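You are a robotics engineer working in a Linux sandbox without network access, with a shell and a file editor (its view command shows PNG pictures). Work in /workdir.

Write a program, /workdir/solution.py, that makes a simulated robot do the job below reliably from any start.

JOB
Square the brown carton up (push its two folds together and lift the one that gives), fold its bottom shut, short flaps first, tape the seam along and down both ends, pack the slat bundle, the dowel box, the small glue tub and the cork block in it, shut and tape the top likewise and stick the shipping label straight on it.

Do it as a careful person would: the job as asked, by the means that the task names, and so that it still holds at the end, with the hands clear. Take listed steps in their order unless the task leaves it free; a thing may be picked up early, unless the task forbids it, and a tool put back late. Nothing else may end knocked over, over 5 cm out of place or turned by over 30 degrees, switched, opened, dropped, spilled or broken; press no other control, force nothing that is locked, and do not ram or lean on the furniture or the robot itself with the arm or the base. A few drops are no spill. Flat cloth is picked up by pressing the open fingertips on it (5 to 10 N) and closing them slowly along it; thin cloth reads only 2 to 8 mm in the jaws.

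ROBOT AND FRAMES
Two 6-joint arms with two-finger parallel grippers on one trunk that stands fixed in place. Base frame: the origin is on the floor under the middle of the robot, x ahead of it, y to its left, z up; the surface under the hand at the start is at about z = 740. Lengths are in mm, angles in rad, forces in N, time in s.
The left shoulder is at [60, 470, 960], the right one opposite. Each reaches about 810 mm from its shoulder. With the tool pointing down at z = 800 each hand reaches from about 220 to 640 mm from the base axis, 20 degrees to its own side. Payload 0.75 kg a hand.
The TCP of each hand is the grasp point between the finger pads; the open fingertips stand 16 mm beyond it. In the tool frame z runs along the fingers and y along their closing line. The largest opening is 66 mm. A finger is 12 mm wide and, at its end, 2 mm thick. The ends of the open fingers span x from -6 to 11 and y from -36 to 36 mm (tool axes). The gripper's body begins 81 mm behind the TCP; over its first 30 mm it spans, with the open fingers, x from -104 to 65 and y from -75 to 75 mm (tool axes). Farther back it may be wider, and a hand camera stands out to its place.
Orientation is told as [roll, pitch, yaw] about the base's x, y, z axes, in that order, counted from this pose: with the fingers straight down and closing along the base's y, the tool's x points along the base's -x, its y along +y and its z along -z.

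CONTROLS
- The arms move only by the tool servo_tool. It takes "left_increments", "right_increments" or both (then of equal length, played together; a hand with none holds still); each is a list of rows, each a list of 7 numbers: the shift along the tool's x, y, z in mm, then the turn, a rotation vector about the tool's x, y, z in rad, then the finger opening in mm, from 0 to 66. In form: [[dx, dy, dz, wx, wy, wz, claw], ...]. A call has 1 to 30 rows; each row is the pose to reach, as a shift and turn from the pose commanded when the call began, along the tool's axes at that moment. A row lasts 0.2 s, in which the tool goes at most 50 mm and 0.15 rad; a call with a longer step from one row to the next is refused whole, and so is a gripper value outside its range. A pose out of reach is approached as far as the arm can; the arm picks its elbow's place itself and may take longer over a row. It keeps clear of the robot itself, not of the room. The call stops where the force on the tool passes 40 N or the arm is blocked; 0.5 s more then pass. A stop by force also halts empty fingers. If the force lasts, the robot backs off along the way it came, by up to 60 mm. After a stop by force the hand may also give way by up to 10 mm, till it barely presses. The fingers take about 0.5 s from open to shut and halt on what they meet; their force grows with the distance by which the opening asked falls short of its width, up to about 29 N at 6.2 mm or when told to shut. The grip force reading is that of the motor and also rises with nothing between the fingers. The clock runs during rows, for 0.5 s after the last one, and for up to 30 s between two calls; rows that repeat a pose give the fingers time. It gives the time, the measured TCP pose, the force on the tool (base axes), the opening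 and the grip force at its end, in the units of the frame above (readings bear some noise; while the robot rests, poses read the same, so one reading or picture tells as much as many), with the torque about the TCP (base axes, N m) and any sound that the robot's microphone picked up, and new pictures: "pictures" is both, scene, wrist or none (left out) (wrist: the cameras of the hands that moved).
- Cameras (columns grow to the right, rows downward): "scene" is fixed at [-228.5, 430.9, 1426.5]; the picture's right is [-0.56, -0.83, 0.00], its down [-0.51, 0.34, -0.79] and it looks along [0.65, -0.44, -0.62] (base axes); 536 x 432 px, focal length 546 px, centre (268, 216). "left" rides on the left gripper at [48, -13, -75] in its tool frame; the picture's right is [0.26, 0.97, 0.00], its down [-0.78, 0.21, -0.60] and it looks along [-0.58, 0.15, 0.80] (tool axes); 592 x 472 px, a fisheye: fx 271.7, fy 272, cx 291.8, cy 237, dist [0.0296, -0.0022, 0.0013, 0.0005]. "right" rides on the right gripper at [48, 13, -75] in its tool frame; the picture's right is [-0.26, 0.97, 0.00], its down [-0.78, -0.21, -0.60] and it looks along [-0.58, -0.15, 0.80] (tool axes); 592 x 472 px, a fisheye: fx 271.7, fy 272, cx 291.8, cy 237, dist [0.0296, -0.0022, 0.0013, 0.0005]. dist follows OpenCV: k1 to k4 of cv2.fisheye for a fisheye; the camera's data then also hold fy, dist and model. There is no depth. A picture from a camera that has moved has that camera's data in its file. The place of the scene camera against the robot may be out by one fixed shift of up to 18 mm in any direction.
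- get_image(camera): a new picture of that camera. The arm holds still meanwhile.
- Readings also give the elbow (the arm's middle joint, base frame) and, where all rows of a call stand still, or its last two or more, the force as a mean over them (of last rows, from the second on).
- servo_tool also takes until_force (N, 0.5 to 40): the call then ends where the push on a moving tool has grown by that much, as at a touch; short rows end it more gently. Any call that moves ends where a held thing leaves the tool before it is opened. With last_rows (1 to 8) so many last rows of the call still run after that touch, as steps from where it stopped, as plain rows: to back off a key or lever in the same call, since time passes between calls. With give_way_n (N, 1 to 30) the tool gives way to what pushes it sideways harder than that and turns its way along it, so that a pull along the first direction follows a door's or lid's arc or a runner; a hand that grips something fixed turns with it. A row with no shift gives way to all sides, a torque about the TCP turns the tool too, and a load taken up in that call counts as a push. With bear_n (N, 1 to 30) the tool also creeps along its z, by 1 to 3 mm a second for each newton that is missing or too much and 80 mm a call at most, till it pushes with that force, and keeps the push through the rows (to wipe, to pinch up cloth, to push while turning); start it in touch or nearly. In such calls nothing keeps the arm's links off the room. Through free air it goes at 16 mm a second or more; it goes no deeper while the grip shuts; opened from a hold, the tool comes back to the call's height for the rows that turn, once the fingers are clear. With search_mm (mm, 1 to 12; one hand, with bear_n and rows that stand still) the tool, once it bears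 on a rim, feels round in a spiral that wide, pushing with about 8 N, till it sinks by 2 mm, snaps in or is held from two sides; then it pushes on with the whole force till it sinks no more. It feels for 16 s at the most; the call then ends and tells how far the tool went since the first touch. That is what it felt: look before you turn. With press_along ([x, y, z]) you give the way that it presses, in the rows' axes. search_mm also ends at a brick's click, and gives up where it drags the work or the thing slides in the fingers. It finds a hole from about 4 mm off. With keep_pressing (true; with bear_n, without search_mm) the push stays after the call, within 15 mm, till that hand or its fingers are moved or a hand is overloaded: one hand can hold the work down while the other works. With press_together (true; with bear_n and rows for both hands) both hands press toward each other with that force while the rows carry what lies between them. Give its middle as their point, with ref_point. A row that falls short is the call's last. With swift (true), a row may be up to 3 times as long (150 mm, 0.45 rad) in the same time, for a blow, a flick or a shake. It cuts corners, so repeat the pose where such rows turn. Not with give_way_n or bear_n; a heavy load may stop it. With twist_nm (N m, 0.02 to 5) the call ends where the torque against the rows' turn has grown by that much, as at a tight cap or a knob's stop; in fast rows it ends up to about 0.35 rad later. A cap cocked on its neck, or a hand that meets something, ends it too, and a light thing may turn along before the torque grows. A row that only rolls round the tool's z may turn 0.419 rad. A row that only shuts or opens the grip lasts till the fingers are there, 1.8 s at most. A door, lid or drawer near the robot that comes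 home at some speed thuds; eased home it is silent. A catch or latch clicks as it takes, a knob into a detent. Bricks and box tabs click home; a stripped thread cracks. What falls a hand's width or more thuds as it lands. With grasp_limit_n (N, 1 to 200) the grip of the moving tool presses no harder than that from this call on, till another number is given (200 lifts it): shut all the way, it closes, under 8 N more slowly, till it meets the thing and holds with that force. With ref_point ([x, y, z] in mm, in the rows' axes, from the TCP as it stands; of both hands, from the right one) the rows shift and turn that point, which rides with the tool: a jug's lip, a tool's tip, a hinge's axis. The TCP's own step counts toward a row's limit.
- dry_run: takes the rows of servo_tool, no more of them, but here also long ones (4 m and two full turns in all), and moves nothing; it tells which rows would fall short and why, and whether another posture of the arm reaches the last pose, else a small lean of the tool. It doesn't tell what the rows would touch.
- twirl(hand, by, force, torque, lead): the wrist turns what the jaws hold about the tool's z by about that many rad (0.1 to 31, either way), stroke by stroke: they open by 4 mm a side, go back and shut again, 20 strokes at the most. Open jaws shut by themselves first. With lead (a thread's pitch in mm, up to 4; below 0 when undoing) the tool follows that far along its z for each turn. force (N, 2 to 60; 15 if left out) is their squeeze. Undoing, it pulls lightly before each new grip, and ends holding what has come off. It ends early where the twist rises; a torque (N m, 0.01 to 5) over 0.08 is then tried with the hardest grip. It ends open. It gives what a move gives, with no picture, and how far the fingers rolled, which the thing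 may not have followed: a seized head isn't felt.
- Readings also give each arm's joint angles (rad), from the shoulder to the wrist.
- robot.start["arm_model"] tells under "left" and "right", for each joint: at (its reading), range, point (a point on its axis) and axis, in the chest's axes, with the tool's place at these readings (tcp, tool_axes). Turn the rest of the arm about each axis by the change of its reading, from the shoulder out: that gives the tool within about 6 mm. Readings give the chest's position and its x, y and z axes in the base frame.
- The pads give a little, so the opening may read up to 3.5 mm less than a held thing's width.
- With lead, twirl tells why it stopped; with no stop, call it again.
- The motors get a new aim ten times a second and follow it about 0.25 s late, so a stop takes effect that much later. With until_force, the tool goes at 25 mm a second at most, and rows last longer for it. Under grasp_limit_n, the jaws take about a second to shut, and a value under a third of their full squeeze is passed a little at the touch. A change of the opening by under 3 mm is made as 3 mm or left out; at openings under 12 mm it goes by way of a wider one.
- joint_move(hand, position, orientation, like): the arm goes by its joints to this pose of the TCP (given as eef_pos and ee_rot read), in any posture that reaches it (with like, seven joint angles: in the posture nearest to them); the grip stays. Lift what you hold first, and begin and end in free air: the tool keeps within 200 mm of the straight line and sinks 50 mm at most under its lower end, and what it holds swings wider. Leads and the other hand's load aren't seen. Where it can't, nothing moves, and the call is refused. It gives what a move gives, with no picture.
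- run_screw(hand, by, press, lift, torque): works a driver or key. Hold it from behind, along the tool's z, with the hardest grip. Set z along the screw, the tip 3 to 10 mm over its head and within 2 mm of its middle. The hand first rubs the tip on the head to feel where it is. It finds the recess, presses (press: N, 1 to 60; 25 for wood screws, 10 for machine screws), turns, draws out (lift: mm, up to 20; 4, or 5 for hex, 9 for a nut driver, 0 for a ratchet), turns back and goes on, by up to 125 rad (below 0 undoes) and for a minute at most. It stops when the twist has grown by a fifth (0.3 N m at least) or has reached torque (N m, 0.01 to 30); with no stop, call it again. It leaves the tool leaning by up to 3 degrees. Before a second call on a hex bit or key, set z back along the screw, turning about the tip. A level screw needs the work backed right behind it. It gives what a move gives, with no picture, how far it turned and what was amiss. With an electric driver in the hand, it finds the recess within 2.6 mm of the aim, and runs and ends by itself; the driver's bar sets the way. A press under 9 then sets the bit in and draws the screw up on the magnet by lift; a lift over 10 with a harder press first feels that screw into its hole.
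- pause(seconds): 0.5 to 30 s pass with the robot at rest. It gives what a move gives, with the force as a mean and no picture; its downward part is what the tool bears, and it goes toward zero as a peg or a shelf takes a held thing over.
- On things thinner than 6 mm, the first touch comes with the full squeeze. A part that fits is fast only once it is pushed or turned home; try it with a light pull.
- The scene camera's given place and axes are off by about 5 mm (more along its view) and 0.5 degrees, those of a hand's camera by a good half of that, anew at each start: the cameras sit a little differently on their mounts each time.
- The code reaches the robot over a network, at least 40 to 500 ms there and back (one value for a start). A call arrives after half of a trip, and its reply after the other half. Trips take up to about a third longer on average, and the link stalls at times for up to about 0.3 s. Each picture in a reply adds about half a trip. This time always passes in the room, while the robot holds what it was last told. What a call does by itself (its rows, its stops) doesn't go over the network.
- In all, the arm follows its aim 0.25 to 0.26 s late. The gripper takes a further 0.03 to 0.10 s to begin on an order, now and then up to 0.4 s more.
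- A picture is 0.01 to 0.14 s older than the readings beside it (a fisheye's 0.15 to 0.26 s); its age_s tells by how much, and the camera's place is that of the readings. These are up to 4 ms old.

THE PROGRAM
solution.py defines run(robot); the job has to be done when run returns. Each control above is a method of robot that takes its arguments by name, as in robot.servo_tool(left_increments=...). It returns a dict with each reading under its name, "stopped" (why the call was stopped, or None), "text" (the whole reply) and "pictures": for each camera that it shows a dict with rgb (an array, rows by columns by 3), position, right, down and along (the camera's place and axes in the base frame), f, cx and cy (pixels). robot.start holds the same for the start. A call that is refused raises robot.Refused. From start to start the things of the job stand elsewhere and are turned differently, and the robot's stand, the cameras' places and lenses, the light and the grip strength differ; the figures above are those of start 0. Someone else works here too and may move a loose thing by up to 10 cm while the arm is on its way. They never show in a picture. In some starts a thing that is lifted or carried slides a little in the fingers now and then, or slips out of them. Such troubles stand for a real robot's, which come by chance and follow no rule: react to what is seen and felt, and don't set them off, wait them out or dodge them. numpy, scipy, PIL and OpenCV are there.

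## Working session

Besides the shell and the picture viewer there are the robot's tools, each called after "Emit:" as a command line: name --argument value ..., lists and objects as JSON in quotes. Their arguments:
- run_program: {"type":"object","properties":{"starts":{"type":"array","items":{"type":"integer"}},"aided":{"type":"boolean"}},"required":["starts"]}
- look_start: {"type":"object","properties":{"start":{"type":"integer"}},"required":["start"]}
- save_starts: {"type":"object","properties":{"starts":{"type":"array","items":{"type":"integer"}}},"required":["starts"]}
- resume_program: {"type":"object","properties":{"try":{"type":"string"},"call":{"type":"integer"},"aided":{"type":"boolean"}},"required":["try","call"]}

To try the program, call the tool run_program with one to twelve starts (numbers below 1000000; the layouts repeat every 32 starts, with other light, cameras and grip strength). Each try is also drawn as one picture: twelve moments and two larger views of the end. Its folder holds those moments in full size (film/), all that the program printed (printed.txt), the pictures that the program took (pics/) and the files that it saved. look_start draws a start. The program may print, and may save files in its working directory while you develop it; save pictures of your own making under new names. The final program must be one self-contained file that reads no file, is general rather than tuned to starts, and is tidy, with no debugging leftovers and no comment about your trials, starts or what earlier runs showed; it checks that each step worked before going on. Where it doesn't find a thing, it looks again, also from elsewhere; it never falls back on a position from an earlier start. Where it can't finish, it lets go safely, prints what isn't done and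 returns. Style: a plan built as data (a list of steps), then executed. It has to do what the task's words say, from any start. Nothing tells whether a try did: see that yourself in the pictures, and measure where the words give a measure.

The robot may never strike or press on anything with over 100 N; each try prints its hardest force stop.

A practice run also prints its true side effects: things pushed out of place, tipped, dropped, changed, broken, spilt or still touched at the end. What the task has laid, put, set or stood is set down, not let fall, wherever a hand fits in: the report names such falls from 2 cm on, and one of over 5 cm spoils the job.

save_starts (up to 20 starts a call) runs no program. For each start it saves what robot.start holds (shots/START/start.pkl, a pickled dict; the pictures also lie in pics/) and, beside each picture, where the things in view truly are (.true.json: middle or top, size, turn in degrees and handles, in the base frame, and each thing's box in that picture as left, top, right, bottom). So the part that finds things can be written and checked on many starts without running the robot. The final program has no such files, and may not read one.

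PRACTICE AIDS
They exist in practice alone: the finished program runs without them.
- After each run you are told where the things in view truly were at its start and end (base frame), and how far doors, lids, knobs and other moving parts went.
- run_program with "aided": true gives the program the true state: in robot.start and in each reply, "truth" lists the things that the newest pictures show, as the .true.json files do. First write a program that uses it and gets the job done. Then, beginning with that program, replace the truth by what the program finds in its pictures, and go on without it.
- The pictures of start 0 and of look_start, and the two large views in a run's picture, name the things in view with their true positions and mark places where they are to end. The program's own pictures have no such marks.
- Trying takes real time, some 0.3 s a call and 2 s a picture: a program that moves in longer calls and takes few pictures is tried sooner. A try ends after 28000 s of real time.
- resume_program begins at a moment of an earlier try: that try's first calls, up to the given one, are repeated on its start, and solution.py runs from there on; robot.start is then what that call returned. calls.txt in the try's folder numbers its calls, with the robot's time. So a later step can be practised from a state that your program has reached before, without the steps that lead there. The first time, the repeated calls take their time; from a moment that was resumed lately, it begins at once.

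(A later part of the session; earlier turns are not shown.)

```bash
cd /workdir && cat src/a_geom.py src/b_robot.py src/c_view.py
```

```text
"""Squares up, tapes, packs, shuts and labels a carton with two arms.

Lengths are in mm and all poses are 4 x 4 matrices in the robot's base frame.
"""
import itertools
import re

import cv2
import numpy as np
from scipy.optimize import least_squares

X, Y, Z = np.eye(3)
DOWN = np.diag([-1.0, 1.0, -1.0])


class Failure(Exception):
    """A step cannot be completed."""


class Refusal(Failure):
    """The robot did not accept a call."""


class Slip(Failure):
    """What a hand held has left it."""


# ---------------------------------------------------------------- geometry

def vec(*a):
    return np.array(a, float)


def norm(v):
    return np.linalg.norm(v, axis=-1)


def unit(v):
    v = np.asarray(v, float)
    return v / np.maximum(norm(v), 1e-12)[..., None]


def wrap(a, period=2 * np.pi):
    return (a + period / 2) % period - period / 2


def cosd(a):
    return np.cos(np.radians(a))


def sind(a):
    return np.sin(np.radians(a))


def from_rotvec(w):
    return cv2.Rodrigues(np.asarray(w, float))[0]


def rotvec(R):
    return cv2.Rodrigues(np.ascontiguousarray(R[:3, :3]))[0].ravel()


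def rot(axis, degrees):
    return from_rotvec(unit(axis) * np.radians(degrees))


def pose(p=(0, 0, 0), R=np.eye(3)):
    T = np.eye(4)
    T[:3, :3], T[:3, 3] = R, p
    return T


def shift(*p):
    return pose(np.hstack(p))


def turn(axis, degrees, about=(0, 0, 0)):
    R = rot(axis, degrees)
    return pose(about - R @ about, R)


def nudge(x):
    """A small motion: three shifts in mm and three turns in degrees."""
    return pose(x[:3], from_rotvec(np.radians(x[3:6])))


def inv(T):
    return pose(-T[:3, :3].T @ T[:3, 3], T[:3, :3].T)


def apply(T, P):
    return np.asarray(P, float) @ T[:3, :3].T + T[:3, 3]


def blend(A, B, t):
    w = rotvec(A[:3, :3].T @ B[:3, :3])
    return pose(A[:3, 3] + t * (B[:3, 3] - A[:3, 3]), A[:3, :3] @ from_rotvec(w * t))


def gap(A, B):
    """Distance and angle (degrees) between two poses."""
    return norm(A[:3, 3] - B[:3, 3]), np.degrees(norm(rotvec(inv(A) @ B)))


def axes(z, x=None, y=None):
    """The rotation with this z axis whose x (or y) axis is nearest to the one given."""
    z = unit(z)
    y = unit(np.cross(z, x)) if y is None else unit(np.cross(z, np.cross(y, z)))
    return np.c_[np.cross(y, z), y, z]


def heading(v):
    return np.degrees(np.arctan2(v[1], v[0]))


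def planar(x, y, yaw, z=0.0):
    return pose((x, y, z), rot(Z, yaw))


def padded(lists):
    """The lists, brought to one length by repeating their last entries."""
    lists = list(map(list, lists))
    return [entries + entries[-1:] * (max(map(len, lists)) - len(entries)) for entries in lists]


# ---------------------------------------------------------------- robot

TIP = 16.0


def tip_at(p, R):
    """The tool pose that puts the fingertips' midpoint at p."""
    return pose(p, R) @ shift(0, 0, -TIP)


class Arm:
    """Kinematics, calibration and the commanded and measured state of one arm."""

    JOINTS = [0, 1, 3, 4, 5, 6]
    SAG = vec(0.7, 0.15, 0.165, 0.7, 0.45, 3.0)  # degrees per N m
    FRICTION = vec(0.29, 0.15, 0.34, 0.11, 0.03, 0.22)  # degrees
    LOAD_FRICTION = vec(0, 0.075, 0.035, 0, 0.15, 0)  # degrees per N m

    def __init__(self, name, start):
        self.name, self.side = name, 1 if name == "left" else -1
        model = start["arm_model"][name]
        at, points, dirs, self.limits = (np.array(model[k], float)[self.JOINTS]
                                         for k in ("at", "point", "axis", "range"))
        self.shoulder = points[1] + np.round(start["chest position"])
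        upper = points[2] - points[1]
        self.upper, self.fore = norm(upper), norm(points[4] - points[2])
        self.hand = norm(model["tcp"] - points[4])
        self.crank = np.arctan2(upper @ np.cross(dirs[1], Z), upper[2]) - at[1]
        s = np.sign(dirs[0, 2])
        self.signs = vec(s, 1, 1, s, 1, s)
        self.offset = np.zeros(6)
        self.trim = np.zeros(6)
        self.read(start)
        self.mount = inv(self.reading) @ camera_pose(start["pictures"][name])
        self.mount_error = np.eye(4)
        self.load, self.cargo = (0.0, vec(0, 0, 0)), np.zeros((0, 4))
        self.opening = float(np.clip(self.width, 0, 66))
        self.resync()

    def read(self, reply):
        get = lambda key: np.array(reply[f"{self.name}_{key}"], float)
        roll, pitch, yaw = np.degrees(get("ee_rot"))
        self.reading = pose(get("eef_pos"), rot(Z, yaw) @ rot(Y, pitch) @ rot(X, roll) @ DOWN)
        self.joints = get("joint angles")[self.JOINTS]
        self.force, self.torque = get("contact_force"), get("ft_torque")
        self.width, self.squeeze = float(get("width")), float(get("gripper_force"))

    def resync(self):
        """Takes the place where the arm is as the place where it is meant to be."""
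        self.q, self.aim = self.joints + self.offset, self.now
        self.trim, self.drag, self.sent = np.zeros(6), np.zeros(6), self.q
        self.command, self.synced = self.reading, False
        self.push = np.zeros(3)

    def motor_pose(self, q):
        """The pose to ask for so that, sagging and dragging, the joints come to q."""
        T, points, dirs = self.chain(q)
        masses = ((1, 0.8, 0.3 * points[1] + 0.7 * points[2]), (2, 0.73, 0.37 * points[2] + 0.63 * points[4]),
                  (5, 0.7, apply(T, (-10, 0, -110))), (5, self.load[0], apply(T, self.load[1])))
        weight = np.zeros(6)
        for last, kg, centre in masses:
            lever = (centre - points)[:last + 1]
            weight[:last + 1] += 0.00981 * kg * (lever[:, 0] * dirs[:last + 1, 1] - lever[:, 1] * dirs[:last + 1, 0])
        weight -= 0.001 * (np.cross(apply(T, Z * TIP) - points, self.push) * dirs).sum(1)
        q = q + self.trim
        self.drag, self.sent = np.clip(self.drag + (q - self.sent) / 0.001, -1, 1), q
        friction = (self.FRICTION + self.LOAD_FRICTION * abs(weight)) * self.drag
        return self.fk(q - self.offset + np.radians(friction - self.SAG * weight))

    def corrected(self, reading, joints, offset):
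        return self.fk(joints + offset) @ inv(self.fk(joints)) @ reading

    @property
    def now(self):
        return self.corrected(self.reading, self.joints, self.offset)

    def chain(self, q):
        """The tool pose, a point on each joint's axis and these axes."""
        R, p, points, dirs = np.eye(3), self.shoulder, [], []
        links = (0 * Z, self.upper * vec(np.sin(self.crank), 0, np.cos(self.crank)),
                 0 * Z, self.fore * Z, 0 * Z, self.hand * Z)
        for angle, sign, about_z, link in zip(q * self.signs, self.signs, (1, 0, 0, 1, 0, 1), links):
            c, s = np.cos(angle), np.sin(angle)
            points.append(p)
            dirs.append(R[:, 1 + about_z] * sign)
            R = R @ (((c, -s, 0), (s, c, 0), (0, 0, 1)) if about_z else ((c, 0, s), (0, 1, 0), (-s, 0, c)))
            p = p + R @ link
        return pose(p, R), np.array(points), np.array(dirs)

    def fk(self, q):
        return self.chain(q)[0]

    def jacobian(self, q):
        T, points, dirs = self.chain(q)
        return T, np.r_[np.cross(dirs, T[:3, 3] - points).T, dirs.T]

    def slack(self, q):
        """How far (rad) the nearest joint is from its limit."""
        return min((q - self.offset - self.limits[:, 0]).min(), (self.limits[:, 1] - q + self.offset).min())

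    def postures(self, T):
        """All joint angles within the limits that reach this pose."""
        w = T[:3, 3] - T[:3, 2] * self.hand - self.shoulder
        c = (w @ w - self.upper ** 2 - self.fore ** 2) / (2 * self.upper * self.fore)
        if abs(c) > 1:
            return []
        bend, waist = np.arccos(c), np.arctan2(w[1], w[0])
        lean = np.arctan2(np.hypot(w[0], w[1]), w[2]) - np.arctan2(self.fore * np.sin(bend), self.upper + self.fore * c)
        M = (from_rotvec(Z * waist) @ from_rotvec(Y * (lean + bend))).T @ T[:3, :3]
        a, b, d = np.arctan2(M[1, 2], M[0, 2]), np.arccos(np.clip(M[2, 2], -1, 1)), np.arctan2(M[2, 1], -M[2, 0])
        found = [vec(waist, lean - self.crank, bend + self.crank, *wrist) * self.signs
                 for wrist in ((a, b, d), (wrap(a + np.pi), -b, wrap(d + np.pi)))]
        return [q for q in found if self.slack(q) > 0]

    def follow(self, T, q):
        """The joint angles for a pose close to that of q."""
        weights = vec(1, 1, 1, 200, 200, 200)
        for _ in range(30):
            at, J = self.jacobian(q)
            miss = np.r_[T[:3, 3] - at[:3, 3], rotvec(T[:3, :3] @ at[:3, :3].T)] * weights
            if norm(miss) < 0.2:
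                break
            J = J * weights[:, None]
            q = q + np.linalg.solve(J.T @ J + 30 * np.eye(6), J.T @ miss)
        if norm(miss) > 3 or self.slack(q) < 0:
            raise Failure(f"the {self.name} hand cannot reach {T[:3, 3].round()} {q.round(2)}")
        return q

    def line(self, q, T, steps):
        qs, start = [q], self.fk(q)
        for t in steps:
            qs.append(self.follow(blend(start, T, t), qs[-1]))
        return qs


class Robot:
    """Moves both arms to true poses and takes pictures whose cameras are placed truly."""

    def __init__(self, link):
        self.link, self.heard = link, ""
        self.left, self.right = Arm("left", link.start), Arm("right", link.start)
        self.arms = (self.left, self.right)
        self.scene_pose = camera_pose(link.start["pictures"]["scene"])

    def other(self, arm):
        return self.right if arm is self.left else self.left

    def call(self, control, **arguments):
        try:
            reply = getattr(self.link, control)(**arguments)
        except self.link.Refused as refusal:
            raise Refusal(str(refusal)) from refusal
        self.heard += "".join(line for line in reply["text"].splitlines() if line.startswith("heard"))
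        if "left_eef_pos" in reply:
            for arm in self.arms:
                arm.read(reply)
        return reply

    def look(self, arm=None):
        name = arm.name if arm else "scene"
        picture = self.call("get_image", camera=name)["pictures"][name]
        if arm is None:
            return View(picture, self.scene_pose)
        return View(picture, arm.corrected(camera_pose(picture), arm.joints, arm.offset) @ arm.mount_error, arm)

    def stop_of(self, reply):
        """Raises if a call was stopped, unless only a flap left the gap between the fingers of an empty hand."""
        stopped = reply["stopped"] or ("out of reach" if "out of reach" in reply["text"] else "")
        if stopped and not any(f"({arm.name} hand): the held thing" in stopped for arm in self.arms if not arm.load[0]):
            for arm in self.arms:
                arm.resync()
            raise (Slip if "the held thing" in stopped else Failure)(stopped)
        return stopped

    def jump(self, arm, q):
        """Moves by an absolute order, after which the commanded pose is known exactly."""
        arm.trim = np.zeros(6)
        T = arm.motor_pose(q)
        R = T[:3, :3] @ DOWN
        angles = vec(np.arctan2(R[2, 1], R[2, 2]), -np.arcsin(R[2, 0]), np.arctan2(R[1, 0], R[0, 0]))
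        reply = self.call("joint_move", hand=arm.name, position=T[:3, 3].tolist(), orientation=angles.tolist(),
                          like=np.insert(q, 2, 0).tolist())
        arm.command, arm.q, arm.aim, arm.synced = T, q, arm.fk(q), True
        if self.stop_of(reply):
            self.sync(self.other(arm), arm)

    def sync(self, *arms):
        """Restores the commanded poses, which a stop has changed."""
        for arm in arms:
            try:
                self.jump(arm, arm.q)
            except Refusal:
                arm.command, arm.synced = arm.reading, True

    def play(self, tracks, **options):
        """Runs rows of (joint angles, opening, push) for one or both arms."""
        tracks = dict(zip(tracks, padded(tracks.values())))
        self.sync(*(arm for arm in tracks if not arm.synced))
        while any(tracks.values()):
            arguments, ends, done = dict(options), {}, 30
            for arm, rows in tracks.items():
                increments = arguments[arm.name + "_increments"] = []
                for arm.q, arm.opening, arm.push in rows[:done]:
                    ends[arm] = arm.motor_pose(arm.q)
                    step = inv(arm.command) @ ends[arm]
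                    increments.append([*step[:3, 3].tolist(), *rotvec(step).tolist(), float(arm.opening)])
            reply = self.call("servo_tool", **arguments)
            for arm in tracks:
                arm.command, arm.aim = ends[arm], arm.fk(arm.q)
            if self.stop_of(reply):
                row = re.search(r"row (\d+)", reply["stopped"])
                done = max(min(int(row[1]) if row else done, len(increments)) - 1, 0)
                for arm, rows in tracks.items():
                    arm.q, arm.opening, arm.push = rows[done]
                self.sync(*self.arms)
            tracks = {arm: rows[done:] for arm, rows in tracks.items()}

    def move(self, paths, step=30.0, hold=0, **options):
        """Moves along straight lines through waypoints: a pose, an opening, a push (N) or a tuple of these."""
        tracks = {arm: [(arm.q, arm.opening, arm.push)] for arm in paths}
        for waypoints in zip(*padded(paths.values())):
            legs, n = {}, 1
            for arm, waypoint in zip(paths, waypoints):
                q, opening, push = tracks[arm][-1]
                goal = [opening, push, arm.fk(q)]
                for part in waypoint if isinstance(waypoint, tuple) else (waypoint,):
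                    goal[np.ndim(part)] = part
                lengths = vec(*gap(arm.fk(q), goal[2]), norm(goal[1] - push)) / (step, min(6.0, step / 2), 3)
                legs[arm], n = goal, max(n, int(np.ceil(lengths.max() - 0.05)))
            while True:
                steps = np.arange(1, n + 1) / n
                qs = {arm: arm.line(tracks[arm][-1][0], goal[2], steps) for arm, goal in legs.items()}
                if n > 100 or max(abs(np.diff(q, axis=0)).max() for q in qs.values()) < 0.2:
                    break
                n *= 2
            for arm, (opening, push, _) in legs.items():
                before = tracks[arm][-1][2]
                tracks[arm] += [(q, opening, before + t * (push - before)) for q, t in zip(qs[arm][1:], steps)]
        return self.play({arm: rows[1:] + rows[-1:] * hold for arm, rows in tracks.items()}, **options)

    def go(self, arm, *waypoints, **options):
        return self.move({arm: waypoints}, **options)

    def swing(self, routes, hold=0, step=34.0):
        """Moves by the joints through lists of joint angles."""
        tracks = {}
        for arm, route in routes.items():
            rows, q = [], arm.q
            for goal in route:
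                samples = [arm.fk(q + (goal - q) * t) for t in np.linspace(0, 1, 11)]
                worst = np.max([gap(a, b) for a, b in zip(samples, samples[1:])], axis=0) * 10
                n = int(max(worst[0] / step, worst[1] / 6.0, abs(goal - q).max() / 0.14)) + 1
                rows += [(q + (goal - q) * i / n, arm.opening, arm.push) for i in range(1, n + 1)]
                q = goal
            tracks[arm] = rows + rows[-1:] * hold
        return self.play(tracks)

    def settle(self, *arms, within=1.5):
        """Trims the commands until the soft joints hold the tools where they are meant to be."""
        for _ in range(4):
            off = [arm for arm in arms if max(gap(arm.now, arm.aim) / vec(1, 0.7)) > within]
            if not off:
                break
            for arm in off:
                miss = arm.q - arm.follow(arm.now, arm.q)
                arm.trim = np.clip(arm.trim + miss, -0.06, 0.06)
            self.play({arm: [(arm.q, arm.opening, arm.push)] * 2 for arm in off})


# ---------------------------------------------------------------- cameras

def camera_pose(picture):
    R = np.c_[picture["right"], picture["down"], picture["along"]]
    return pose(picture["position"], from_rotvec(rotvec(R)))


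class View:
    """A picture together with its camera's lens and pose."""

    def __init__(self, picture, T, arm=None):
        self.rgb, self.T, self.arm = np.asarray(picture["rgb"], np.uint8), T, arm
        self.focal = vec(picture["f"], picture.get("fy", picture["f"]))
        self.centre = vec(picture["cx"], picture["cy"]) - 0.5
        self.fisheye = np.r_[picture["dist"][::-1], 1] if picture.get("model") == "fisheye" else None
        if arm:
            self.reading, self.joints = camera_pose(picture), arm.joints

    @property
    def eye(self):
        return self.T[:3, 3]

    def project(self, P):
        q = (np.asarray(P, float) - self.eye) @ self.T[:3, :3]
        if self.fisheye is None:
            scale = 1 / np.maximum(q[..., 2], 1e-3)
        else:
            r = norm(q[..., :2]) + 1e-9
            angle = np.arctan2(r, q[..., 2])
            scale = angle * np.polyval(self.fisheye, angle ** 2) / r
        return self.centre + self.focal * q[..., :2] * scale[..., None]

    def own_rays(self, uv):
        xy = (np.asarray(uv, float) - self.centre) / self.focal
        r = norm(xy)[..., None] + 1e-9
        angle = np.arctan(r)
        if self.fisheye is not None:
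            for _ in range(8):
                angle = r / np.polyval(self.fisheye, angle ** 2)
        return np.concatenate([xy / r * np.sin(angle), np.cos(angle)], -1)

    def rays(self, uv):
        return self.own_rays(uv) @ self.T[:3, :3].T

    def on_plane(self, uv, z):
        v = self.rays(uv)
        return self.eye + v * ((z - self.eye[2]) / v[..., 2])[..., None]

    def features(self):
        """Rays (camera axes) and descriptors of corners away from the dark robot."""
        dark = (cv2.GaussianBlur(self.rgb, (0, 0), 1).max(2) < 70).astype(np.uint8)
        dark = cv2.dilate(cv2.morphologyEx(dark, cv2.MORPH_OPEN, np.ones((7, 7))), np.ones((13, 13)))
        sift = cv2.SIFT_create(nfeatures=900, contrastThreshold=0.015)
        spots, codes = sift.detectAndCompute(cv2.cvtColor(self.rgb, cv2.COLOR_RGB2GRAY), 1 - dark)
        fine = [i for i, spot in enumerate(spots) if spot.size < 9]
        if len(fine) < 2:
            return np.eye(3), np.zeros((3, 128))
        uv = np.array([spots[i].pt for i in fine]) - 0.25
        return self.own_rays(uv), np.sqrt(codes[fine] / codes[fine].sum(1, keepdims=True))


def match_views(views):
    """Pairs of rays that see the same corner, with the numbers of their views."""
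    features = [view.features() for view in views]
    pairs = []
    for i, (rays_i, codes_i) in enumerate(features):
        for j, (rays_j, codes_j) in enumerate(features[:i]):
            likeness = codes_i @ codes_j.T
            best = likeness.argmax(1)
            second, first = np.partition(likeness, -2, axis=1)[:, -2:].T
            mutual = likeness.argmax(0)[best] == np.arange(len(best))
            good = mutual & (1 - first < 0.5 * (1 - second)) & (first > 0.93)
            pairs += [(i, j, *a, *b) for a, b in zip(rays_i[good], rays_j[best[good]])]
    pairs = np.reshape(pairs, (-1, 8))
    return pairs[:, 0].astype(int), pairs[:, 1].astype(int), pairs[:, 2:5], pairs[:, 5:]


def calibrate(robot, views):
    """Finds joint offsets and camera mounts that make the views agree; gives the count of matches."""
    first, second, rays_a, rays_b = match_views(views)
    spread = np.r_[np.tile([1, 1, 1, 3, 2, 3, 2, 2, 4, 0.25, 0.25, 0.25], 2), 12, 12, 12, 0.5, 0.5, 0.5]

    def place(view, x):
        if view.arm is None:
            return robot.scene_pose @ nudge(x[24:])
        y = x[:12] if view.arm is robot.left else x[12:24]
        return view.arm.corrected(view.reading, view.joints, np.radians(y[:6])) @ nudge(y[6:])

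    def misses(x):
        T = np.array([place(view, x) for view in views])
        a = np.einsum("nij,nj->ni", T[first, :3, :3], rays_a)
        b = np.einsum("nij,nj->ni", T[second, :3, :3], rays_b)
        base = T[first, :3, 3] - T[second, :3, 3]
        na, nb = np.cross(base, a), np.cross(base, b)
        return 272 * (na * b).sum(1) / np.sqrt((na ** 2 + nb ** 2).sum(1) + 1)

    x = np.zeros(len(spread))
    for scale in (20, 10, 5, 3, 2, 1.2, 0.8, 0.6, 0.5, 0.5, 0.5, 0.5):
        miss = misses(x)
        J = np.array([misses(x + 0.01 * e) - miss for e in np.eye(len(x))]).T / 0.01
        JW = J.T / (scale ** 2 + miss ** 2) / 4
        x -= np.linalg.solve(JW @ J + np.diag(spread ** -2.0), JW @ miss + x / spread ** 2)
    agreed = abs(misses(x)) < 0.8
    for view, T in [(view, place(view, x)) for view in views]:
        view.T = T
    robot.scene_pose = robot.scene_pose @ nudge(x[24:])
    for arm, y in zip(robot.arms, (x[:12], x[12:24])):
        arm.q = arm.q - arm.offset + np.radians(y[:6])
        arm.offset, arm.mount_error, arm.aim, arm.sent = np.radians(y[:6]), nudge(y[6:]), arm.fk(arm.q), arm.q
    seen = np.bincount(np.r_[first[agreed], second[agreed]], minlength=len(views))
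    print("cal", x.round(2), seen, np.median(abs(miss)))  #dev
    return min(sum(n for n, view in zip(seen, views) if view.arm is arm) for arm in robot.arms)
```

```bash
cd /workdir && cat src/d_plan.py src/e_things.py
```

```text
# ---------------------------------------------------------------- planning

HOME = vec(0.15, -0.26, 2.0, 0, 1.2, 0.14)
TABLE = 740.0
PLATFORM = (shift(0, 0, 735), vec(370, 1400, 200))
TABLE_TOP = (shift(700, 0, TABLE - 50), vec(1050, 2400, 100))


class Solids:
    """A set of boxes, each given as the pose of its middle and its size."""

    def __init__(self, boxes):
        boxes = [PLATFORM, TABLE_TOP, *boxes]
        self.T = np.array([inv(T) for T, _ in boxes])
        self.half = np.array([size for _, size in boxes])[:, None] / 2

    def distance(self, balls, aloft=False):
        """The least distance from the balls to the boxes; aloft leaves out the platform and the table."""
        out = abs(balls[:, :3] @ self.T[:, :3, :3].transpose(0, 2, 1) + self.T[:, None, :3, 3]) - self.half
        return (norm(np.maximum(out, 0)) + np.minimum(out.max(2), 0) - balls[:, 3])[2 * aloft:].min()


def ball_distance(a, b):
    return (norm(a[:, None, :3] - b[:, :3]) - a[:, None, 3] - b[:, 3]).min()


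HAND_BALLS = np.array([(x, y, z, 12) for x, z in ((-15, -93), (15, -93), (-20, -112), (20, -112))
                       for y in (-64, -42, -20, 0, 20, 42, 64)]
                      + [(x, y, z, 21) for x, z in ((-77, -112), (-92, -117)) for y in (-7, 7)]
                      + [(-48, 0, -126, 20), (52, 9, -78, 15), (52, -9, -78, 15), (40, 0, -96, 18)]
                      + [(0, 0, z, 34) for z in (-125, -160, -200)], float)
FINGER_BALLS = np.array([(x * (5 + 0.13 * d), y * (1 + 0.185 * d), TIP - d, 1 + 0.185 * min(d, 70))
                         for d in (3, 9, 17, 27, 40, 56, 78) for x in (-1, 1) for y in (-1, 1)])


def arm_balls(arm, q, opening):
    """Balls that fill the arm: first those of the fingers, then those of all the rest."""
    T, points, _ = arm.chain(q)
    balls = np.r_[FINGER_BALLS + np.outer(np.sign(FINGER_BALLS[:, 1]), (0, opening / 2, 0, 0)), HAND_BALLS]
    balls[:, :3] = apply(T, balls[:, :3])
    links = np.r_[np.linspace(points[4], points[2], 8)[1:], np.linspace(points[2], points[1], 6)[1:4]]
    return np.r_[balls, np.c_[links, [34] * 5 + [42] * 5]]


def loaded_balls(arm, q, opening):
    return np.r_[arm_balls(arm, q, opening), np.c_[apply(arm.fk(q), arm.cargo[:, :3]), arm.cargo[:, 3]]]


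def ease(arm, q):
    """How far a posture is from joint limits and singularities, on the scale of a clearance in mm."""
    return min(120 * arm.slack(q) - 4, 60 * abs(q[4]) - 8, 50 * q[2] - 8)


def continued(arm, q, T, depth=3):
    """The posture that a straight move from q to the pose ends in, if there is one."""
    ends = [end for end in arm.postures(T) if end[4] * q[4] > 0 and ease(arm, end) > 0]
    if not ends or abs(ends[0] - q).max() < 0.7:
        return ends[0] if ends else None
    halfway = continued(arm, q, blend(arm.fk(q), T, 0.5), depth - 1) if depth else None
    return None if halfway is None else continued(arm, halfway, T, depth - 1)


def rate(arm, path, scenes):
    """The best margin with which the arm can follow these waypoints, and its postures on the way."""
    best = (-np.inf, None)
    for q in arm.postures(path[0][0]):
        qs = [q]
        while len(qs) < len(path) and qs[-1] is not None:
            qs.append(continued(arm, qs[-1], path[len(qs)][0]))
        if qs[-1] is not None:
            margins = [(ease(arm, q), scene.distance(arm_balls(arm, q, 0)[len(FINGER_BALLS):]))
                       for q, scene in zip(qs, itertools.cycle(scenes))]
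            best = max(best, (np.min(margins) + 0.02 * np.min(margins, 0).sum(), qs), key=lambda b: b[0])
    return best


def choose(options, scenes, beside=None, enough=20.0):
    """Picks one of its paths for each arm; earlier paths win if their margin is enough.

    Gives the margin and {arm: (path, postures)}. An arm that stays where it is may be named as beside.
    """
    ranked = []
    for arm, paths in options.items():
        rated = [(*rate(arm, path, scenes), path) for path in paths]
        rated = [(min(m, enough) - 2 * i / len(paths), path, qs) for i, (m, qs, path) in enumerate(rated) if qs]
        ranked.append([(m, path, qs, [loaded_balls(arm, q, w[1]) for q, w in zip(qs, path)])
                       for m, path, qs in sorted(rated, key=lambda r: -r[0])[:12]])
    best = (-np.inf, None)
    for combination in sorted(itertools.product(*ranked), key=lambda c: sorted(-r[0] for r in c)[::-1]):
        margin, tracks = min(r[0] for r in combination), [r[3] for r in combination]
        if margin <= best[0]:
            break
        if beside:
            tracks.append([loaded_balls(beside, beside.q, beside.width)])
        if len(tracks) > 1:
            margin = min(margin, min(map(ball_distance, *padded(tracks))) - 8)
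        if margin > best[0]:
            best = (margin, {arm: r[1:3] for arm, r in zip(options, combination)})
    return best


def route(robot, arm, goal, scene, attempt):
    """Postures by way of which the arm and its cargo get to the goal without touching anything."""
    other = robot.other(arm)
    others = loaded_balls(other, other.q, other.width)

    def clearance(q):
        balls = loaded_balls(arm, q, arm.width)
        return min(scene.distance(balls), ball_distance(balls, others) - 8)

    ends = [(q, clearance(q) - 1) for q in (arm.q, goal)]

    def free(a, b):
        steps = np.linspace(a, b, int(abs(b - a).max() / 0.04) + 2)
        return all(clearance(q) > min(20, *(c + 15 * abs(q - end).max() for end, c in ends))
                   for q in (*steps[3::6], *steps))

    def length(via):
        return abs(np.diff([arm.q, *via, goal], axis=0) * (2, 2, 2, 1, 1, 0.5)).max(1).sum()

    def stopover(t, size):
        q = arm.q + (goal - arm.q) * t + size * dice.normal((0, -0.3, -0.1, 0, 0, 0), 0.3)
        q[4] = np.copysign(max(abs(q[4]), 0.35), goal[4] if goal[4] * arm.q[4] > 0 else q[4])
        return np.clip(q, arm.limits[:, 0] + 0.2, arm.limits[:, 1] - 0.2)

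    if attempt == 0 and free(arm.q, goal):
        return [goal]
    dice = np.random.default_rng(attempt)
    detours = [[stopover(t, size) for t in ts]
               for size in dice.uniform(0.2, 1.8, 250) + 0.2 * attempt for ts in ([dice.uniform(size=6)], [0, 1])]
    for via in sorted(detours, key=length):
        if all(map(free, [arm.q, *via], [*via, goal])):
            return [*via, goal]
    raise Refusal("no free way")


def travel(robot, arm, goal, scene):
    """Takes the arm through free air to a posture; wrist flips are left to the joint control."""
    for attempt in range(4):
        try:
            for q in route(robot, arm, goal, scene, attempt):
                if q[4] * arm.q[4] < 0:
                    steps = np.linspace(arm.q, q, 40)
                    straight = steps[abs(steps[:, 4]) < 0.35]
                    robot.swing({arm: straight[:1]})
                    robot.jump(arm, straight[-1])
                robot.swing({arm: [q]})
            return
        except Refusal:
            continue
    raise Failure(f"the {arm.name} arm finds no free way")


# ---------------------------------------------------------------- things

LENGTH, WIDTH, HEIGHT, FLAP, BOARD = 220.0, 150.0, 91.0, 75.0, 3.5
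ROLLER = vec(141.5, -51, 0)
GUN_HOLD = pose((-44, -17, 3), axes(vec(1, 0, -1), y=-Y))
GUN_BALLS = np.array([(35 + 32 * cosd(a), 8 + 32 * sind(a), 0, 32) for a in range(0, 360, 60)]
                     + [(138, -48, 0, 26), (120, -25, 0, 28), (85, -25, 0, 36)])
SIZES = dict(slat=vec(140, 46, 30), dowel=vec(85, 52, 34), tub=vec(55, 55, 34), cork=vec(90, 50, 28),
             label=vec(76, 114, 0))
SHAPES = dict(gun=[((67, 0, 0), (174, 126, 58)), ((-88, -17, 0), (131, 22, 28))],
              label=[((0, 14, -37), (120, 146, 76))], leaflet=[((0, 0, 0), (10, 420, 300))])
WEIGHTS = dict(slat=0.1, dowel=0.08, tub=0.08, cork=0.04, gun=0.42, label=0.002)
SQUEEZES = dict(slat=25, dowel=10, tub=10, cork=10, gun=200)


def boxes_of(name, T):
    """The boxes that a thing at this pose fills."""
    return [(T @ shift(*middle), vec(*size)) for middle, size in SHAPES.get(name) or [((0, 0, 0), SIZES[name])]]


def box_balls(size):
    """Balls that roughly fill a box."""
    radius = size.min() / 2
    rows = [np.linspace(radius - side / 2, side / 2 - radius, int(side / radius)) for side in size]
    return np.array([(*p, radius + 2) for p in itertools.product(*rows)])


class Carton:
    """The carton's middle (x along its length, z toward the end being worked on) and the angles of its creases."""

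    def __init__(self, T, corner=2.0, flaps=np.zeros(8)):
        self.T, self.corner, self.flaps = T, corner, np.array(flaps, float)

    def changed(self, **state):
        return Carton(**{**vars(self), **state})

    def folded(self, short, back=0, front=0):
        return self.changed(flaps=np.r_[back, short, front, short, self.flaps[4:]])

    def turned_over(self):
        """The same carton, told from its other end."""
        return Carton(self.T @ turn(X, 180), 180 - self.corner, self.flaps[[6, 5, 4, 7, 2, 1, 0, 3]])

    def turned_round(self):
        """The same carton, told with its x axis the other way."""
        return Carton(self.T @ turn(Z, 180), self.corner, self.flaps[[2, 3, 0, 1, 6, 7, 4, 5]])

    def walls(self):
        """For each wall the middle of its inner face, with y pointing outward, and its length."""
        along, across = LENGTH / 2 * X, WIDTH / 2 * vec(cosd(self.corner), sind(self.corner), 0)
        corners = [along + across, along - across, -along - across, -along + across]
        return [(self.T @ pose((a + b) / 2, axes(Z, x=b - a)), norm(b - a))
                for a, b in zip(np.roll(corners, 1, 0), corners)]

    def hinge(self, i):
        """The middle of an upper flap's crease, with the axes of its wall."""
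        return self.walls()[i][0] @ shift(0, BOARD / 2, HEIGHT / 2 - BOARD * (i % 2))

    def boxes(self):
        """The four walls, the four upper flaps and the four lower flaps."""
        walls, flaps = [], ([], [])
        for i, (T, length) in enumerate(self.walls()):
            middle, height = T @ shift(0, BOARD / 2, 0), HEIGHT - 2 * BOARD * (i % 2)
            walls.append((middle, vec(length, BOARD, height)))
            for end, up in enumerate((1, -1)):
                hinge = middle @ pose(Z * up * height / 2, rot(X, up * self.flaps[4 * end + i]))
                flaps[end].append((hinge @ shift(0, 0, up * FLAP / 2), vec(length - 6, BOARD, FLAP)))
        return walls + flaps[0] + flaps[1]
```

```bash
cd /workdir && cat src/f_moves.py src/g_sight.py
```

```text
# ---------------------------------------------------------------- hand poses

PACK_LEAN = 25


def attitude(tilt=0.0, lean=0.0, roll=0.0):
    """A hand from above, tilted toward +y, and leaning toward its camera so that the pads' edges lead."""
    return rot(X, -tilt) @ rot(Z, roll) @ DOWN @ rot(Y, -lean)


def finger_at(p, R, side, opening, edge=0.0):
    """The tool pose that puts the tip of the finger on that side at p."""
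    return pose(p, R) @ shift(-edge, -np.sign(R[:, 1] @ side) * opening / 2, -TIP)


def on_flap(carton, i, angle, radius, along, R, opening, off=0.0):
    """The waypoint at which the outer fingertip holds a flap at this angle against its crease."""
    hinge, face = carton.hinge(i), rot(X, angle)
    edge = np.interp(face[:, 1] @ R[:, 0], (-0.1, 0.1), (9, -6))
    T = hinge @ finger_at(face @ (along, BOARD / 2 + off, radius), R, Y, opening, edge)
    force = 0.0 if off else (450, 300)[i % 2] / radius * np.clip((angle - carton.flaps[i]) / 25, 0, 1)
    return T, opening, -force * hinge[:3, :3] @ face[:, 1]


def raised(waypoint, height):
    return (shift(0, 0, height) @ waypoint[0], *waypoint[1:])


def backed(waypoint, distance):
    return waypoint[0] @ shift(0, 0, -distance), waypoint[1], 0 * Z


def watch_paths(arm, target, distance):
    """Tool poses from which the hand's camera sees the target clear of the fingers."""
    paths = []
    for aside, slope, roll in itertools.product((0, 30, -30, 60, -60), (55, 42, 70), (0, 180)):
        side = rot(Z, heading(arm.shoulder - target) + aside) @ rot(Y, -slope) @ X
        R = axes(-side, x=-Z) @ rot(Z, roll) @ rot(Y, 12)
        paths.append([(pose(target + distance * side, R) @ shift(-arm.mount[:3, 3]), 66.0)])
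    return paths


def lying(ground, corner):
    """The carton on its front wall, whose middle is at the ground pose, with its bottom toward the robot."""
    middle = (0, -WIDTH / 2 * cosd(corner), BOARD + WIDTH / 2 * sind(corner))
    return Carton(ground @ pose(middle, axes(-X, y=Z)), corner)


def ground_of(carton):
    return planar(*carton.walls()[2][0][:2, 3], heading(carton.T[:3, 0]) + 90, TABLE)


def on_low_fold(ground, angle, style, off=0.0, up=0.0):
    """The tool pose at which closed fingers on the table bar the way of the lying carton's left fold."""
    return ground @ tip_at((0, LENGTH / 2 + 2 + off, 1 + up), attitude(np.interp(angle, (45, 85), (35, 48)), *style))


def on_high_fold(ground, angle, style, off=0.0, up=0.0):
    """The tool pose at which the pad of the outer finger meets the lying carton's right fold."""
    fold = (0, -LENGTH / 2 - 2 - WIDTH * cosd(angle) - off, 4 + WIDTH * sind(angle) + up)
    return ground @ finger_at(fold, attitude(-np.interp(angle, (0, 100), (15, 40)), *style), -Y, 66)


def short_flap_paths(carton, i, angles):
    paths = []
    for spin, roll in itertools.product((0, 20, -20), (0, 180)):
        def at(angle, off=0.0):
            tilt, normal = np.interp(angle, (0, 45), (22, 28)), rot(X, angle)[:, 1]
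            R = rot(normal, np.interp(angle, (0, 60), (spin, 0))) @ attitude(tilt, 7, roll)
            return on_flap(carton, i, angle, 58, 0, R, 28.0, off)

        paths.append([raised(at(angles[0], 9), 25), at(angles[0], 8), *map(at, angles)])
    return paths


def lever_paths(carton, i):
    """Astride a long flap, one fingertip folds the near short flap down; then the hand tips the long flap over it."""
    paths, side, rest = [], 1 - i, carton.flaps[3]
    for leans in ((30, 44), (38, 44)) if i == 0 else ((30, 30), (22, 22), (36, 38)):
        def at(angle, inward, tilt, opening, off=0.0):
            radial, normal = vec(sind(angle), 0, cosd(angle)), vec(-cosd(angle), 0, sind(angle))
            tip = vec(-LENGTH / 2 - 2, -inward, -BOARD) + 36 * radial + (2 + off) * normal
            force = 0.0 if off else 8 * np.clip((angle - rest) / 25, 0, 1)
            R = attitude(-tilt, np.interp(tilt, (0, 44), leans), 90 * i)
            return carton.hinge(i) @ finger_at(tip * (side, 1, 1), R, -Y, opening, 9), opening, -force * Z

        paths.append([raised(at(rest, 22, 0, 44.0, 6), height) for height in (80, 40)]
                     + [at(rest, 12, 0, 26.0, 8), *(at(angle, 12, 0, 26.0) for angle in np.linspace(rest, 94, 4)),
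                        at(94, 11, 10, 16.0), at(94, 9, 25, 12.0), at(94, 8, 44 + i, 12.0)])
    return paths


def front_flap_paths(carton, angles):
    """Ways to fold the front flap right opposite the other hand, so that the carton does not turn."""
    return [[raised(on_flap(carton, 2, angles[0], 54, 66, R, 0.0, 14), height) for height in (20, 0)]
            + [on_flap(carton, 2, angle, 54 - aside, 66 - aside, R, 0.0)
               for angle, aside in zip(angles, np.interp(angles, (50, 90), (0, 18)))]
            for R in (attitude(10, 48, -60), attitude(25, 45, -60), attitude(10, 55, -80), attitude(10, 42, -45))]


def back_flap_paths(carton, angles):
    """Ways to fold the back flap that end with a fingertip on either side of the seam."""
    paths = []
    for first, last in itertools.product((0, 20, -20, 35, -35), (0, -20)):
        def at(angle, off=0.0):
            spin, tilt = np.interp(angle, (20, 80), (first, last)), np.interp(angle, (0, 45, 90), (22, 30, 22))
            return on_flap(carton, 0, angle, 60, -70, rot(rot(X, angle)[:, 1], spin) @ attitude(tilt), 30.0, off=off)

        hold = carton.T @ tip_at((-74, 0, HEIGHT / 2 + 5), attitude(0, 30))
        paths.append([raised(at(angles[0], 12), 30), at(angles[0], 10), *map(at, angles),
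                      (hold, 32.0, -9 * Z), (hold, 32.0, -18 * Z)])
    return paths


def pin_paths(carton):
    """Ways for closed fingers to pin the shut carton to the table, beside the tape's track."""
    return [[(carton.T @ finger_at((-15, 60, HEIGHT / 2 + height), rot(Z, side) @ attitude(0, 44), Y, 0, 9),
              0.0, -force * Z) for height, force in ((30, 0), (2, 0), (2, 16))] for side in (-90, -70, -110, -50)]


def gun_paths(T):
    holds = [T @ turn(Z, yaw, GUN_HOLD[:3, 3]) @ GUN_HOLD for yaw in (0, 4, -4, 8, -8, 12, -12)]
    return [[(shift(0, 0, height) @ hold, 44.0) for height in (110, 30, 0)] for hold in holds]


def roller_at(carton, x, z, tilt, push_x=0.0, push_z=0.0):
    """The waypoint that puts the gun's roller at this place in the plane of the seam."""
    gun = pose((x, 0, z), axes(-Y, x=vec(sind(tilt), 0, -cosd(tilt)))) @ shift(-ROLLER)
    return carton.T @ gun @ turn(Y, -1.8, GUN_HOLD[:3, 3]) @ GUN_HOLD, 0.0, carton.T[:3, :3] @ (push_x, 0, push_z)


def pinch_paths(cartons, bend):
    """Ways to carry the carton through these poses by one of its long flaps, which at first is bent outward."""
    paths = []
    for spin, i, side in itertools.product((0, 20, -20, 35, -35, 45, -45), (0, 2), (1, -1)):
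        hold = pose((0.6 * spin, 0, FLAP - 20), rot(Y, spin) @ axes(-Z, y=side * Y))
        flaps = [carton.hinge(i) @ turn(X, carton.flaps[i]) for carton in cartons]
        poses = [T @ hold for T in (flaps[0] @ turn(X, -bend, hold[:3, 3]), *flaps[1:])]
        paths.append([(poses[0] @ shift(0, 0, -58), 32.0), *((T, 0.0) for T in poses),
                      (poses[-1] @ shift(0, 0, -70), 32.0)])
    return paths


def squeeze_path(cartons, side, opening, slant, roll=None):
    """Fingertips on a long wall while the carton turns over. They grip only when square to it: then they roll along."""
    path = []
    for n, carton in enumerate(cartons):
        stage, out = min(n, len(cartons) - 1 - n), side * carton.T[:3, 1]
        way = slant[0] * Z + slant[1] * np.cross(out, Z)
        if roll is None:
            R = axes(-out - way, x=Z)
        else:
            R = axes(-out - way * (stage < 2), x=carton.T[:3, 2]) @ rot(Z, roll)
        tip = apply(carton.T, -30 * Z) + out * (WIDTH / 2 + BOARD + 1) + (16 * out + 25 * Z) * (stage == 0)
        path.append((tip_at(tip - R[:, 0] * 9 * (roll is None), R), opening, -13.0 * (stage > 0) * out))
    return path


def top_hold(name, lean, offset=0.0):
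    """The tool pose, in an item's axes, that holds it by its sides."""
    return tip_at((offset, 0, SIZES[name][2] / 2 - 15), attitude(0, lean))


def grasp_paths(name, T, lean, offset=0.0):
    """Ways down to an item; the hand may come a little askew, since the item then turns into the grip."""
    paths = []
    skews = sorted(itertools.product((0, 8, -8, 16, -16), (0, 10, -10)), key=lambda skew: np.hypot(*skew))
    for (tilt, yaw), side in itertools.product(skews, range(0, 360, 30 if name == "tub" else 180)):
        hold = T @ turn(Z, side) @ pose((offset, 0, 0), rot(Z, yaw) @ rot(X, tilt)) @ top_hold(name, lean)
        paths.append([(shift(0, 0, height) @ hold, 66.0) for height in (75, 28, 0)])
    return paths


def stow_path(carton, name, column, row, below, offset):
    """The way into the carton: a long item enters end first, and the hand's rail tilts clear of the short flap."""
    path = []
    for height in (175 - below, 130, 100, 80, 55, 25, 0):
        pitch = np.interp(height, (50, 100), (0, 30)) * (name == "slat")
        inward = 0.25 * pitch or np.interp(height + below, (70, 150), (0, row))
        rest = BOARD * 1.5 - HEIGHT / 2 + below + SIZES[name][2] / 2
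        spot = carton.T @ shift(column, inward - row, rest + 5 + height) @ turn(Y, -column / 5.5) @ turn(Z, -90)
        path.append((spot @ top_hold(name, PACK_LEAN - pitch, offset), 0.0))
    return path


def label_holds():
    """Tool poses, in the label's axes, that pinch the end that overhangs the feeder's bar."""
    return [tip_at((-26 * sind(side), -42 - 11.5 * sind(side) ** 2, 0), rot(Z, -side) @ rot(X, -slope) @ axes(Y, y=up * Z))
            @ shift(-2.5, 0, 0)
            for slope in (15, 25, 33) for side in (0, 30, -30, 55, -55, 80, -80, -95) for up in (1, -1)]


def label_paths(T, holds):
    """Ways in to the label's end from the side and then straight up with it."""
    return [[(shift(-40 * unit((T @ hold)[:3, 2] * (1, 1, 0))) @ T @ hold, 26.0), (T @ hold, 26.0),
             (shift(0, 0, 90) @ T @ hold, 0.0)] for hold in holds]


def press_paths(T, spots):
    """Ways to press both fingertips on each of these spots of the label."""
    return [[(T @ tip_at((x, y, height), R) @ shift(-6, 0, 0), 22.0, -force * Z)
             for x, y in spots for height, force in ((14, 0), (1, 0), (1, 14), (1, 14), (1, 0), (14, 0))]
            for R in (attitude(0, lean, roll) for lean in (8, 30, 45) for roll in (0, 180, -45, 135, -90, 90, 45, -135))]


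# ---------------------------------------------------------------- seeing

# Log ratios of red to green and of green to blue in per cent, counted from those of the table. The robot is grey.
TINTS = dict(grey=(-8, -11), slate=(-20, -23), blue=(-36, -40), green=(-50, 14), table=(0, 0), tan=(5, 16),
             orange=(20, 48), red=(58, 0))
COLOURS = [*TINTS, "white"]
CARD = "tan orange"

# The height of each thing's middle over the table, and the boxes that it shows. A flat square stands for a disc.
LOOKS = dict(
    leaflet=(4, [("white", (15, 0, 0), (30, 420, 0))]),
    carton=(0, [(CARD, (0, -75, 5), (241, 370, 10))]),
    gun=(29, [("red", (-88, -17, 0), (129, 20, 26)), ("red", (35, 8, 27), (74, 74, 0)),
              ("orange red", (35, 8, 24), (110, 110, 0))]),
    label=(75, [("white", (0, 0, 0), (76, 114, 0)), ("slate blue white", (0, 26, -38), (120, 118, 74))]),
    slat=(15, [("blue slate", (0, 0, 0), (42, 46, 30)), ("tan orange white blue slate", (0, 0, 0), (140, 46, 30))]),
    dowel=(17, [("green", (0, 0, 0), (85, 52, 34))]),
    tub=(17, [("red", (0, 0, 17), (55, 55, 0))]),
    cork=(14, [(CARD, (0, 0, 0), (90, 50, 28))]))


def shades_of(view):
    """For each pixel its two tints and its log brightness, in per cent."""
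    red, green, blue = cv2.split(100 * np.log(cv2.GaussianBlur(view.rgb.astype(np.float32), (0, 0), 0.6) + 6))
    return cv2.merge([red - green, green - blue, green])


def sample(image, uv, how=cv2.INTER_LINEAR):
    values = cv2.remap(image, uv.reshape(len(uv), -1, 2).astype(np.float32), None, how)
    return values.reshape(uv.shape[:-1] + image.shape[2:])


def ground_grid(middle, half, pitch):
    xs, ys = (np.arange(m - h, m + h, pitch) for m, h in zip(middle, half))
    return np.stack(np.meshgrid(xs, ys, TABLE, indexing="ij"), -1)[:, :, 0]


def table_tint(views):
    grid = ground_grid((480, 0), (170, 600), 10)
    shades = np.array([sample(shades_of(view), view.project(grid)) for view in views])
    return np.median(shades[shades[..., 2] > np.percentile(shades[..., 2], 90) - 45], 0)[:2]


def classify(view, tint):
    """Gives each pixel of the view the number of its colour."""
    view.shades = shades_of(view)
    tints = cv2.GaussianBlur(view.shades[..., :2], (0, 0), 0.8) - tint
    view.colours = np.argmin([((tints - t) ** 2).sum(2) for t in np.float32([*TINTS.values()])], 0).astype(np.uint8)
    view.colours[(view.colours < 2) & (view.shades[..., 2] > 505)] = COLOURS.index("white")
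    view.colours[view.shades[..., 2] + view.shades[..., 0] < 350] = COLOURS.index("grey")
    return view


def among(colours, names):
    return np.array([colour in names.split() for colour in COLOURS])[colours]


def colour_map(views, grid, names):
    """For each point the share of the views that show one of these colours; near and steep views count most."""
    votes = total = 0
    for view in views:
        colours, sight = sample(view.colours, view.project(grid), cv2.INTER_NEAREST), view.eye - grid
        weight = (colours > 0) * (300 * sight[..., 2] / norm(sight) ** 2) ** 4
        votes, total = votes + weight * among(colours, names), total + weight
    return np.float32(votes / (total + 1e-4))


def search(views, name, middle=(490, 0), half=(340, 720), pitch=4.0):
    """The likeliest places of a thing on the table, each with the contrast between it and its surroundings."""
    height, parts = LOOKS[name]
    grid, yaws = ground_grid(middle, half, pitch), np.arange(-180, 180, 7.5)
    scores = np.zeros((len(yaws), *grid.shape[:2]))
    for names, centre, size in parts:
        seen = colour_map(views, grid + (height + centre[2] + size[2] / 2) * Z, names)
        span = pitch * ((norm(vec(*centre[:2])) + norm(vec(*size[:2])) / 2 + 24) // pitch)
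        around = ground_grid((pitch / 2, pitch / 2), (span + pitch / 2,) * 2, pitch)
        for score, yaw in zip(scores, yaws):
            local = (around @ rot(Z, yaw) - centre)[..., :2]
            out = norm(local) - size[0] / 2 if size[0] == size[1] else (abs(local) - vec(*size[:2]) / 2).max(2)
            inside, rim = out < 0, (out >= 0) & (out < 16)
            score += cv2.filter2D(seen, -1, inside / inside.sum() - rim / rim.sum(), borderType=cv2.BORDER_REPLICATE)
    for _ in range(3):
        k, i, j = np.unravel_index(scores.argmax(), scores.shape)
        yield scores[k, i, j] / len(parts), planar(*grid[i, j, :2], yaws[k], TABLE + height)
        scores[:, norm(grid - grid[i, j]) < 50] = -1


def edge_pieces(size):
    """Pairs of points that cut the edges of a box, or the rim of a disc, into short pieces."""
    if size[0] == size[1]:
        lines = [np.array([size[0] / 2 * vec(cosd(a), sind(a), 0) for a in range(0, 361, 15)])]
    else:
        corners = np.unique(np.array(list(itertools.product((-0.5, 0.5), repeat=3))) * size, axis=0)
        lines = [np.linspace(a, b, int(np.sqrt(norm(a - b))))
                 for a, b in itertools.combinations(corners, 2) if (a != b).sum() == 1 and norm(a - b) > 12]
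    return np.concatenate([np.stack([line[:-1], line[1:]], 1) for line in lines])


def in_sight(view, points, boxes):
    """Which points lie in the picture and behind none of the boxes."""
    T, half = np.array([inv(T) for T, _ in boxes]), np.array([size for _, size in boxes])[:, None] / 2 - 0.1
    start = points @ T[:, :3, :3].transpose(0, 2, 1) + T[:, None, :3, 3]
    way = (T[:, :3, :3] @ view.eye + T[:, :3, 3])[:, None] - start + 1e-9
    enter, leave = ((side * np.sign(way) * half - start) / way for side in (-1, 1))
    uv = view.project(points)
    hidden = (np.maximum(enter.max(2), 0) < np.minimum(leave.min(2), 1)).any(0)
    return ~hidden & (uv > 0).all(1) & (uv < view.rgb.shape[1::-1]).all(1)


def find_edges(view, pieces, inner, names, blur):
    """Looks across the pieces for edges that have one of these colours on their inner side.

    Gives for each piece the direction across it, how far off its edge is, how sure that is and whether it is in view.
    """
    middles, ends = pieces.mean(1), view.project(pieces)
    across = unit(np.cross(pieces[:, 1] - pieces[:, 0], middles - view.eye))
    across *= np.where(((middles - inner) * across).sum(1) < 0, -1, 1)[:, None]
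    stride = view.project(middles + across) - view.project(middles)
    step = np.maximum(0.9 / np.maximum(norm(stride), 0.01), blur / 4)[:, None]
    offsets = np.arange(-13, 14) * step
    uv = np.linspace(ends[:, 0], ends[:, 1], 5, axis=1)[:, None] + (offsets[..., None] * stride[:, None])[:, :, None]
    shades, colours = sample(view.shades, uv), sample(view.colours, uv, cv2.INTER_NEAREST)
    contrast = norm(np.median(shades[:, 2:] - shades[:, :-2], 2) * (1.5, 2, 1))
    before, peak, after = contrast[:, 1:-3], contrast[:, 2:-2], contrast[:, 3:-1]
    offsets = offsets[:, 3:-3] + step * (after - before) / np.maximum(4 * peak - 2 * before - 2 * after, 1e-3)
    weights = (peak >= np.maximum(before, after)) * peak ** 4 / (peak ** 4 + 10.0 ** 4)
    weights *= among(colours[:, :-6], names).mean(2) * (0.15 + 0.85 * (colours[:, 6:] > 0).mean(2))
    weights *= np.exp(-0.5 * offsets ** 2 / (blur ** 2 + step ** 2))
    sure = weights.sum(1)
    shown = (colours[:, 9:18] > 0).mean((1, 2)) > 0.7
    return across / np.hypot(blur, step), (weights * offsets).sum(1) / (sure + 1e-6) / np.hypot(blur, step[:, 0]), sure, shown


def fit(views, model, spread, names, blurs=(6, 4, 3, 2, 1.5, 1.2), start=0.0):
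    """Moves the boxes that model(x) gives onto the edges in the views; x is expected within spread of zero.

    Gives x and how many pieces of edge were found and missed.
    """
    x, boxes = spread * 0 + start, model(spread * 0)
    local = [edge_pieces(size) for _, size in boxes]
    owner, local = np.repeat(range(len(boxes)), list(map(len, local))), np.concatenate(local)

    def place(x):
        boxes = model(x)
        T = np.array([T for T, _ in boxes])[owner]
        return local @ T[:, :3, :3].transpose(0, 2, 1) + T[:, None, :3, 3], T[:, :3, 3], boxes

    for n, blur in enumerate(blurs):
        pieces, inner, boxes = place(x)
        if n % 4 == 0:
            motion = np.stack([(place(x + e)[0] - pieces).mean(1) for e in np.eye(len(x))], -1)
        A, b, found, missed = np.diag(spread ** -2.0), -x / spread ** 2, 0, 0
        for view in views:
            k = in_sight(view, pieces.mean(1), boxes)
            if k.any():
                across, off, sure, shown = find_edges(view, pieces[k], inner[k], names, blur)
                J = np.einsum("ni,nij->nj", across, motion[k])
                JW = J.T * sure / (sure + 0.3)
                A, b = A + JW @ J, b + JW @ off
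                found, missed = found + np.minimum(sure, 1)[shown].sum(), missed + np.maximum(1 - sure, 0)[shown].sum()
        x = x + 1.2 * np.linalg.solve(A, b)
    return x, found, missed


def fit_thing(views, name, T, spread=vec(12, 12, 2, 0.1, 0.1, 8)):
    """The pose near T at which a thing matches the views best, and the share of its edges that they show."""
    parts = LOOKS[name][1]
    x, found, missed = fit(views, lambda x: [(T @ nudge(x) @ shift(*middle), vec(*size)) for _, middle, size in parts],
                           spread, " ".join(names for names, _, _ in parts))
    return T @ nudge(x), found / (found + missed + 5)
```

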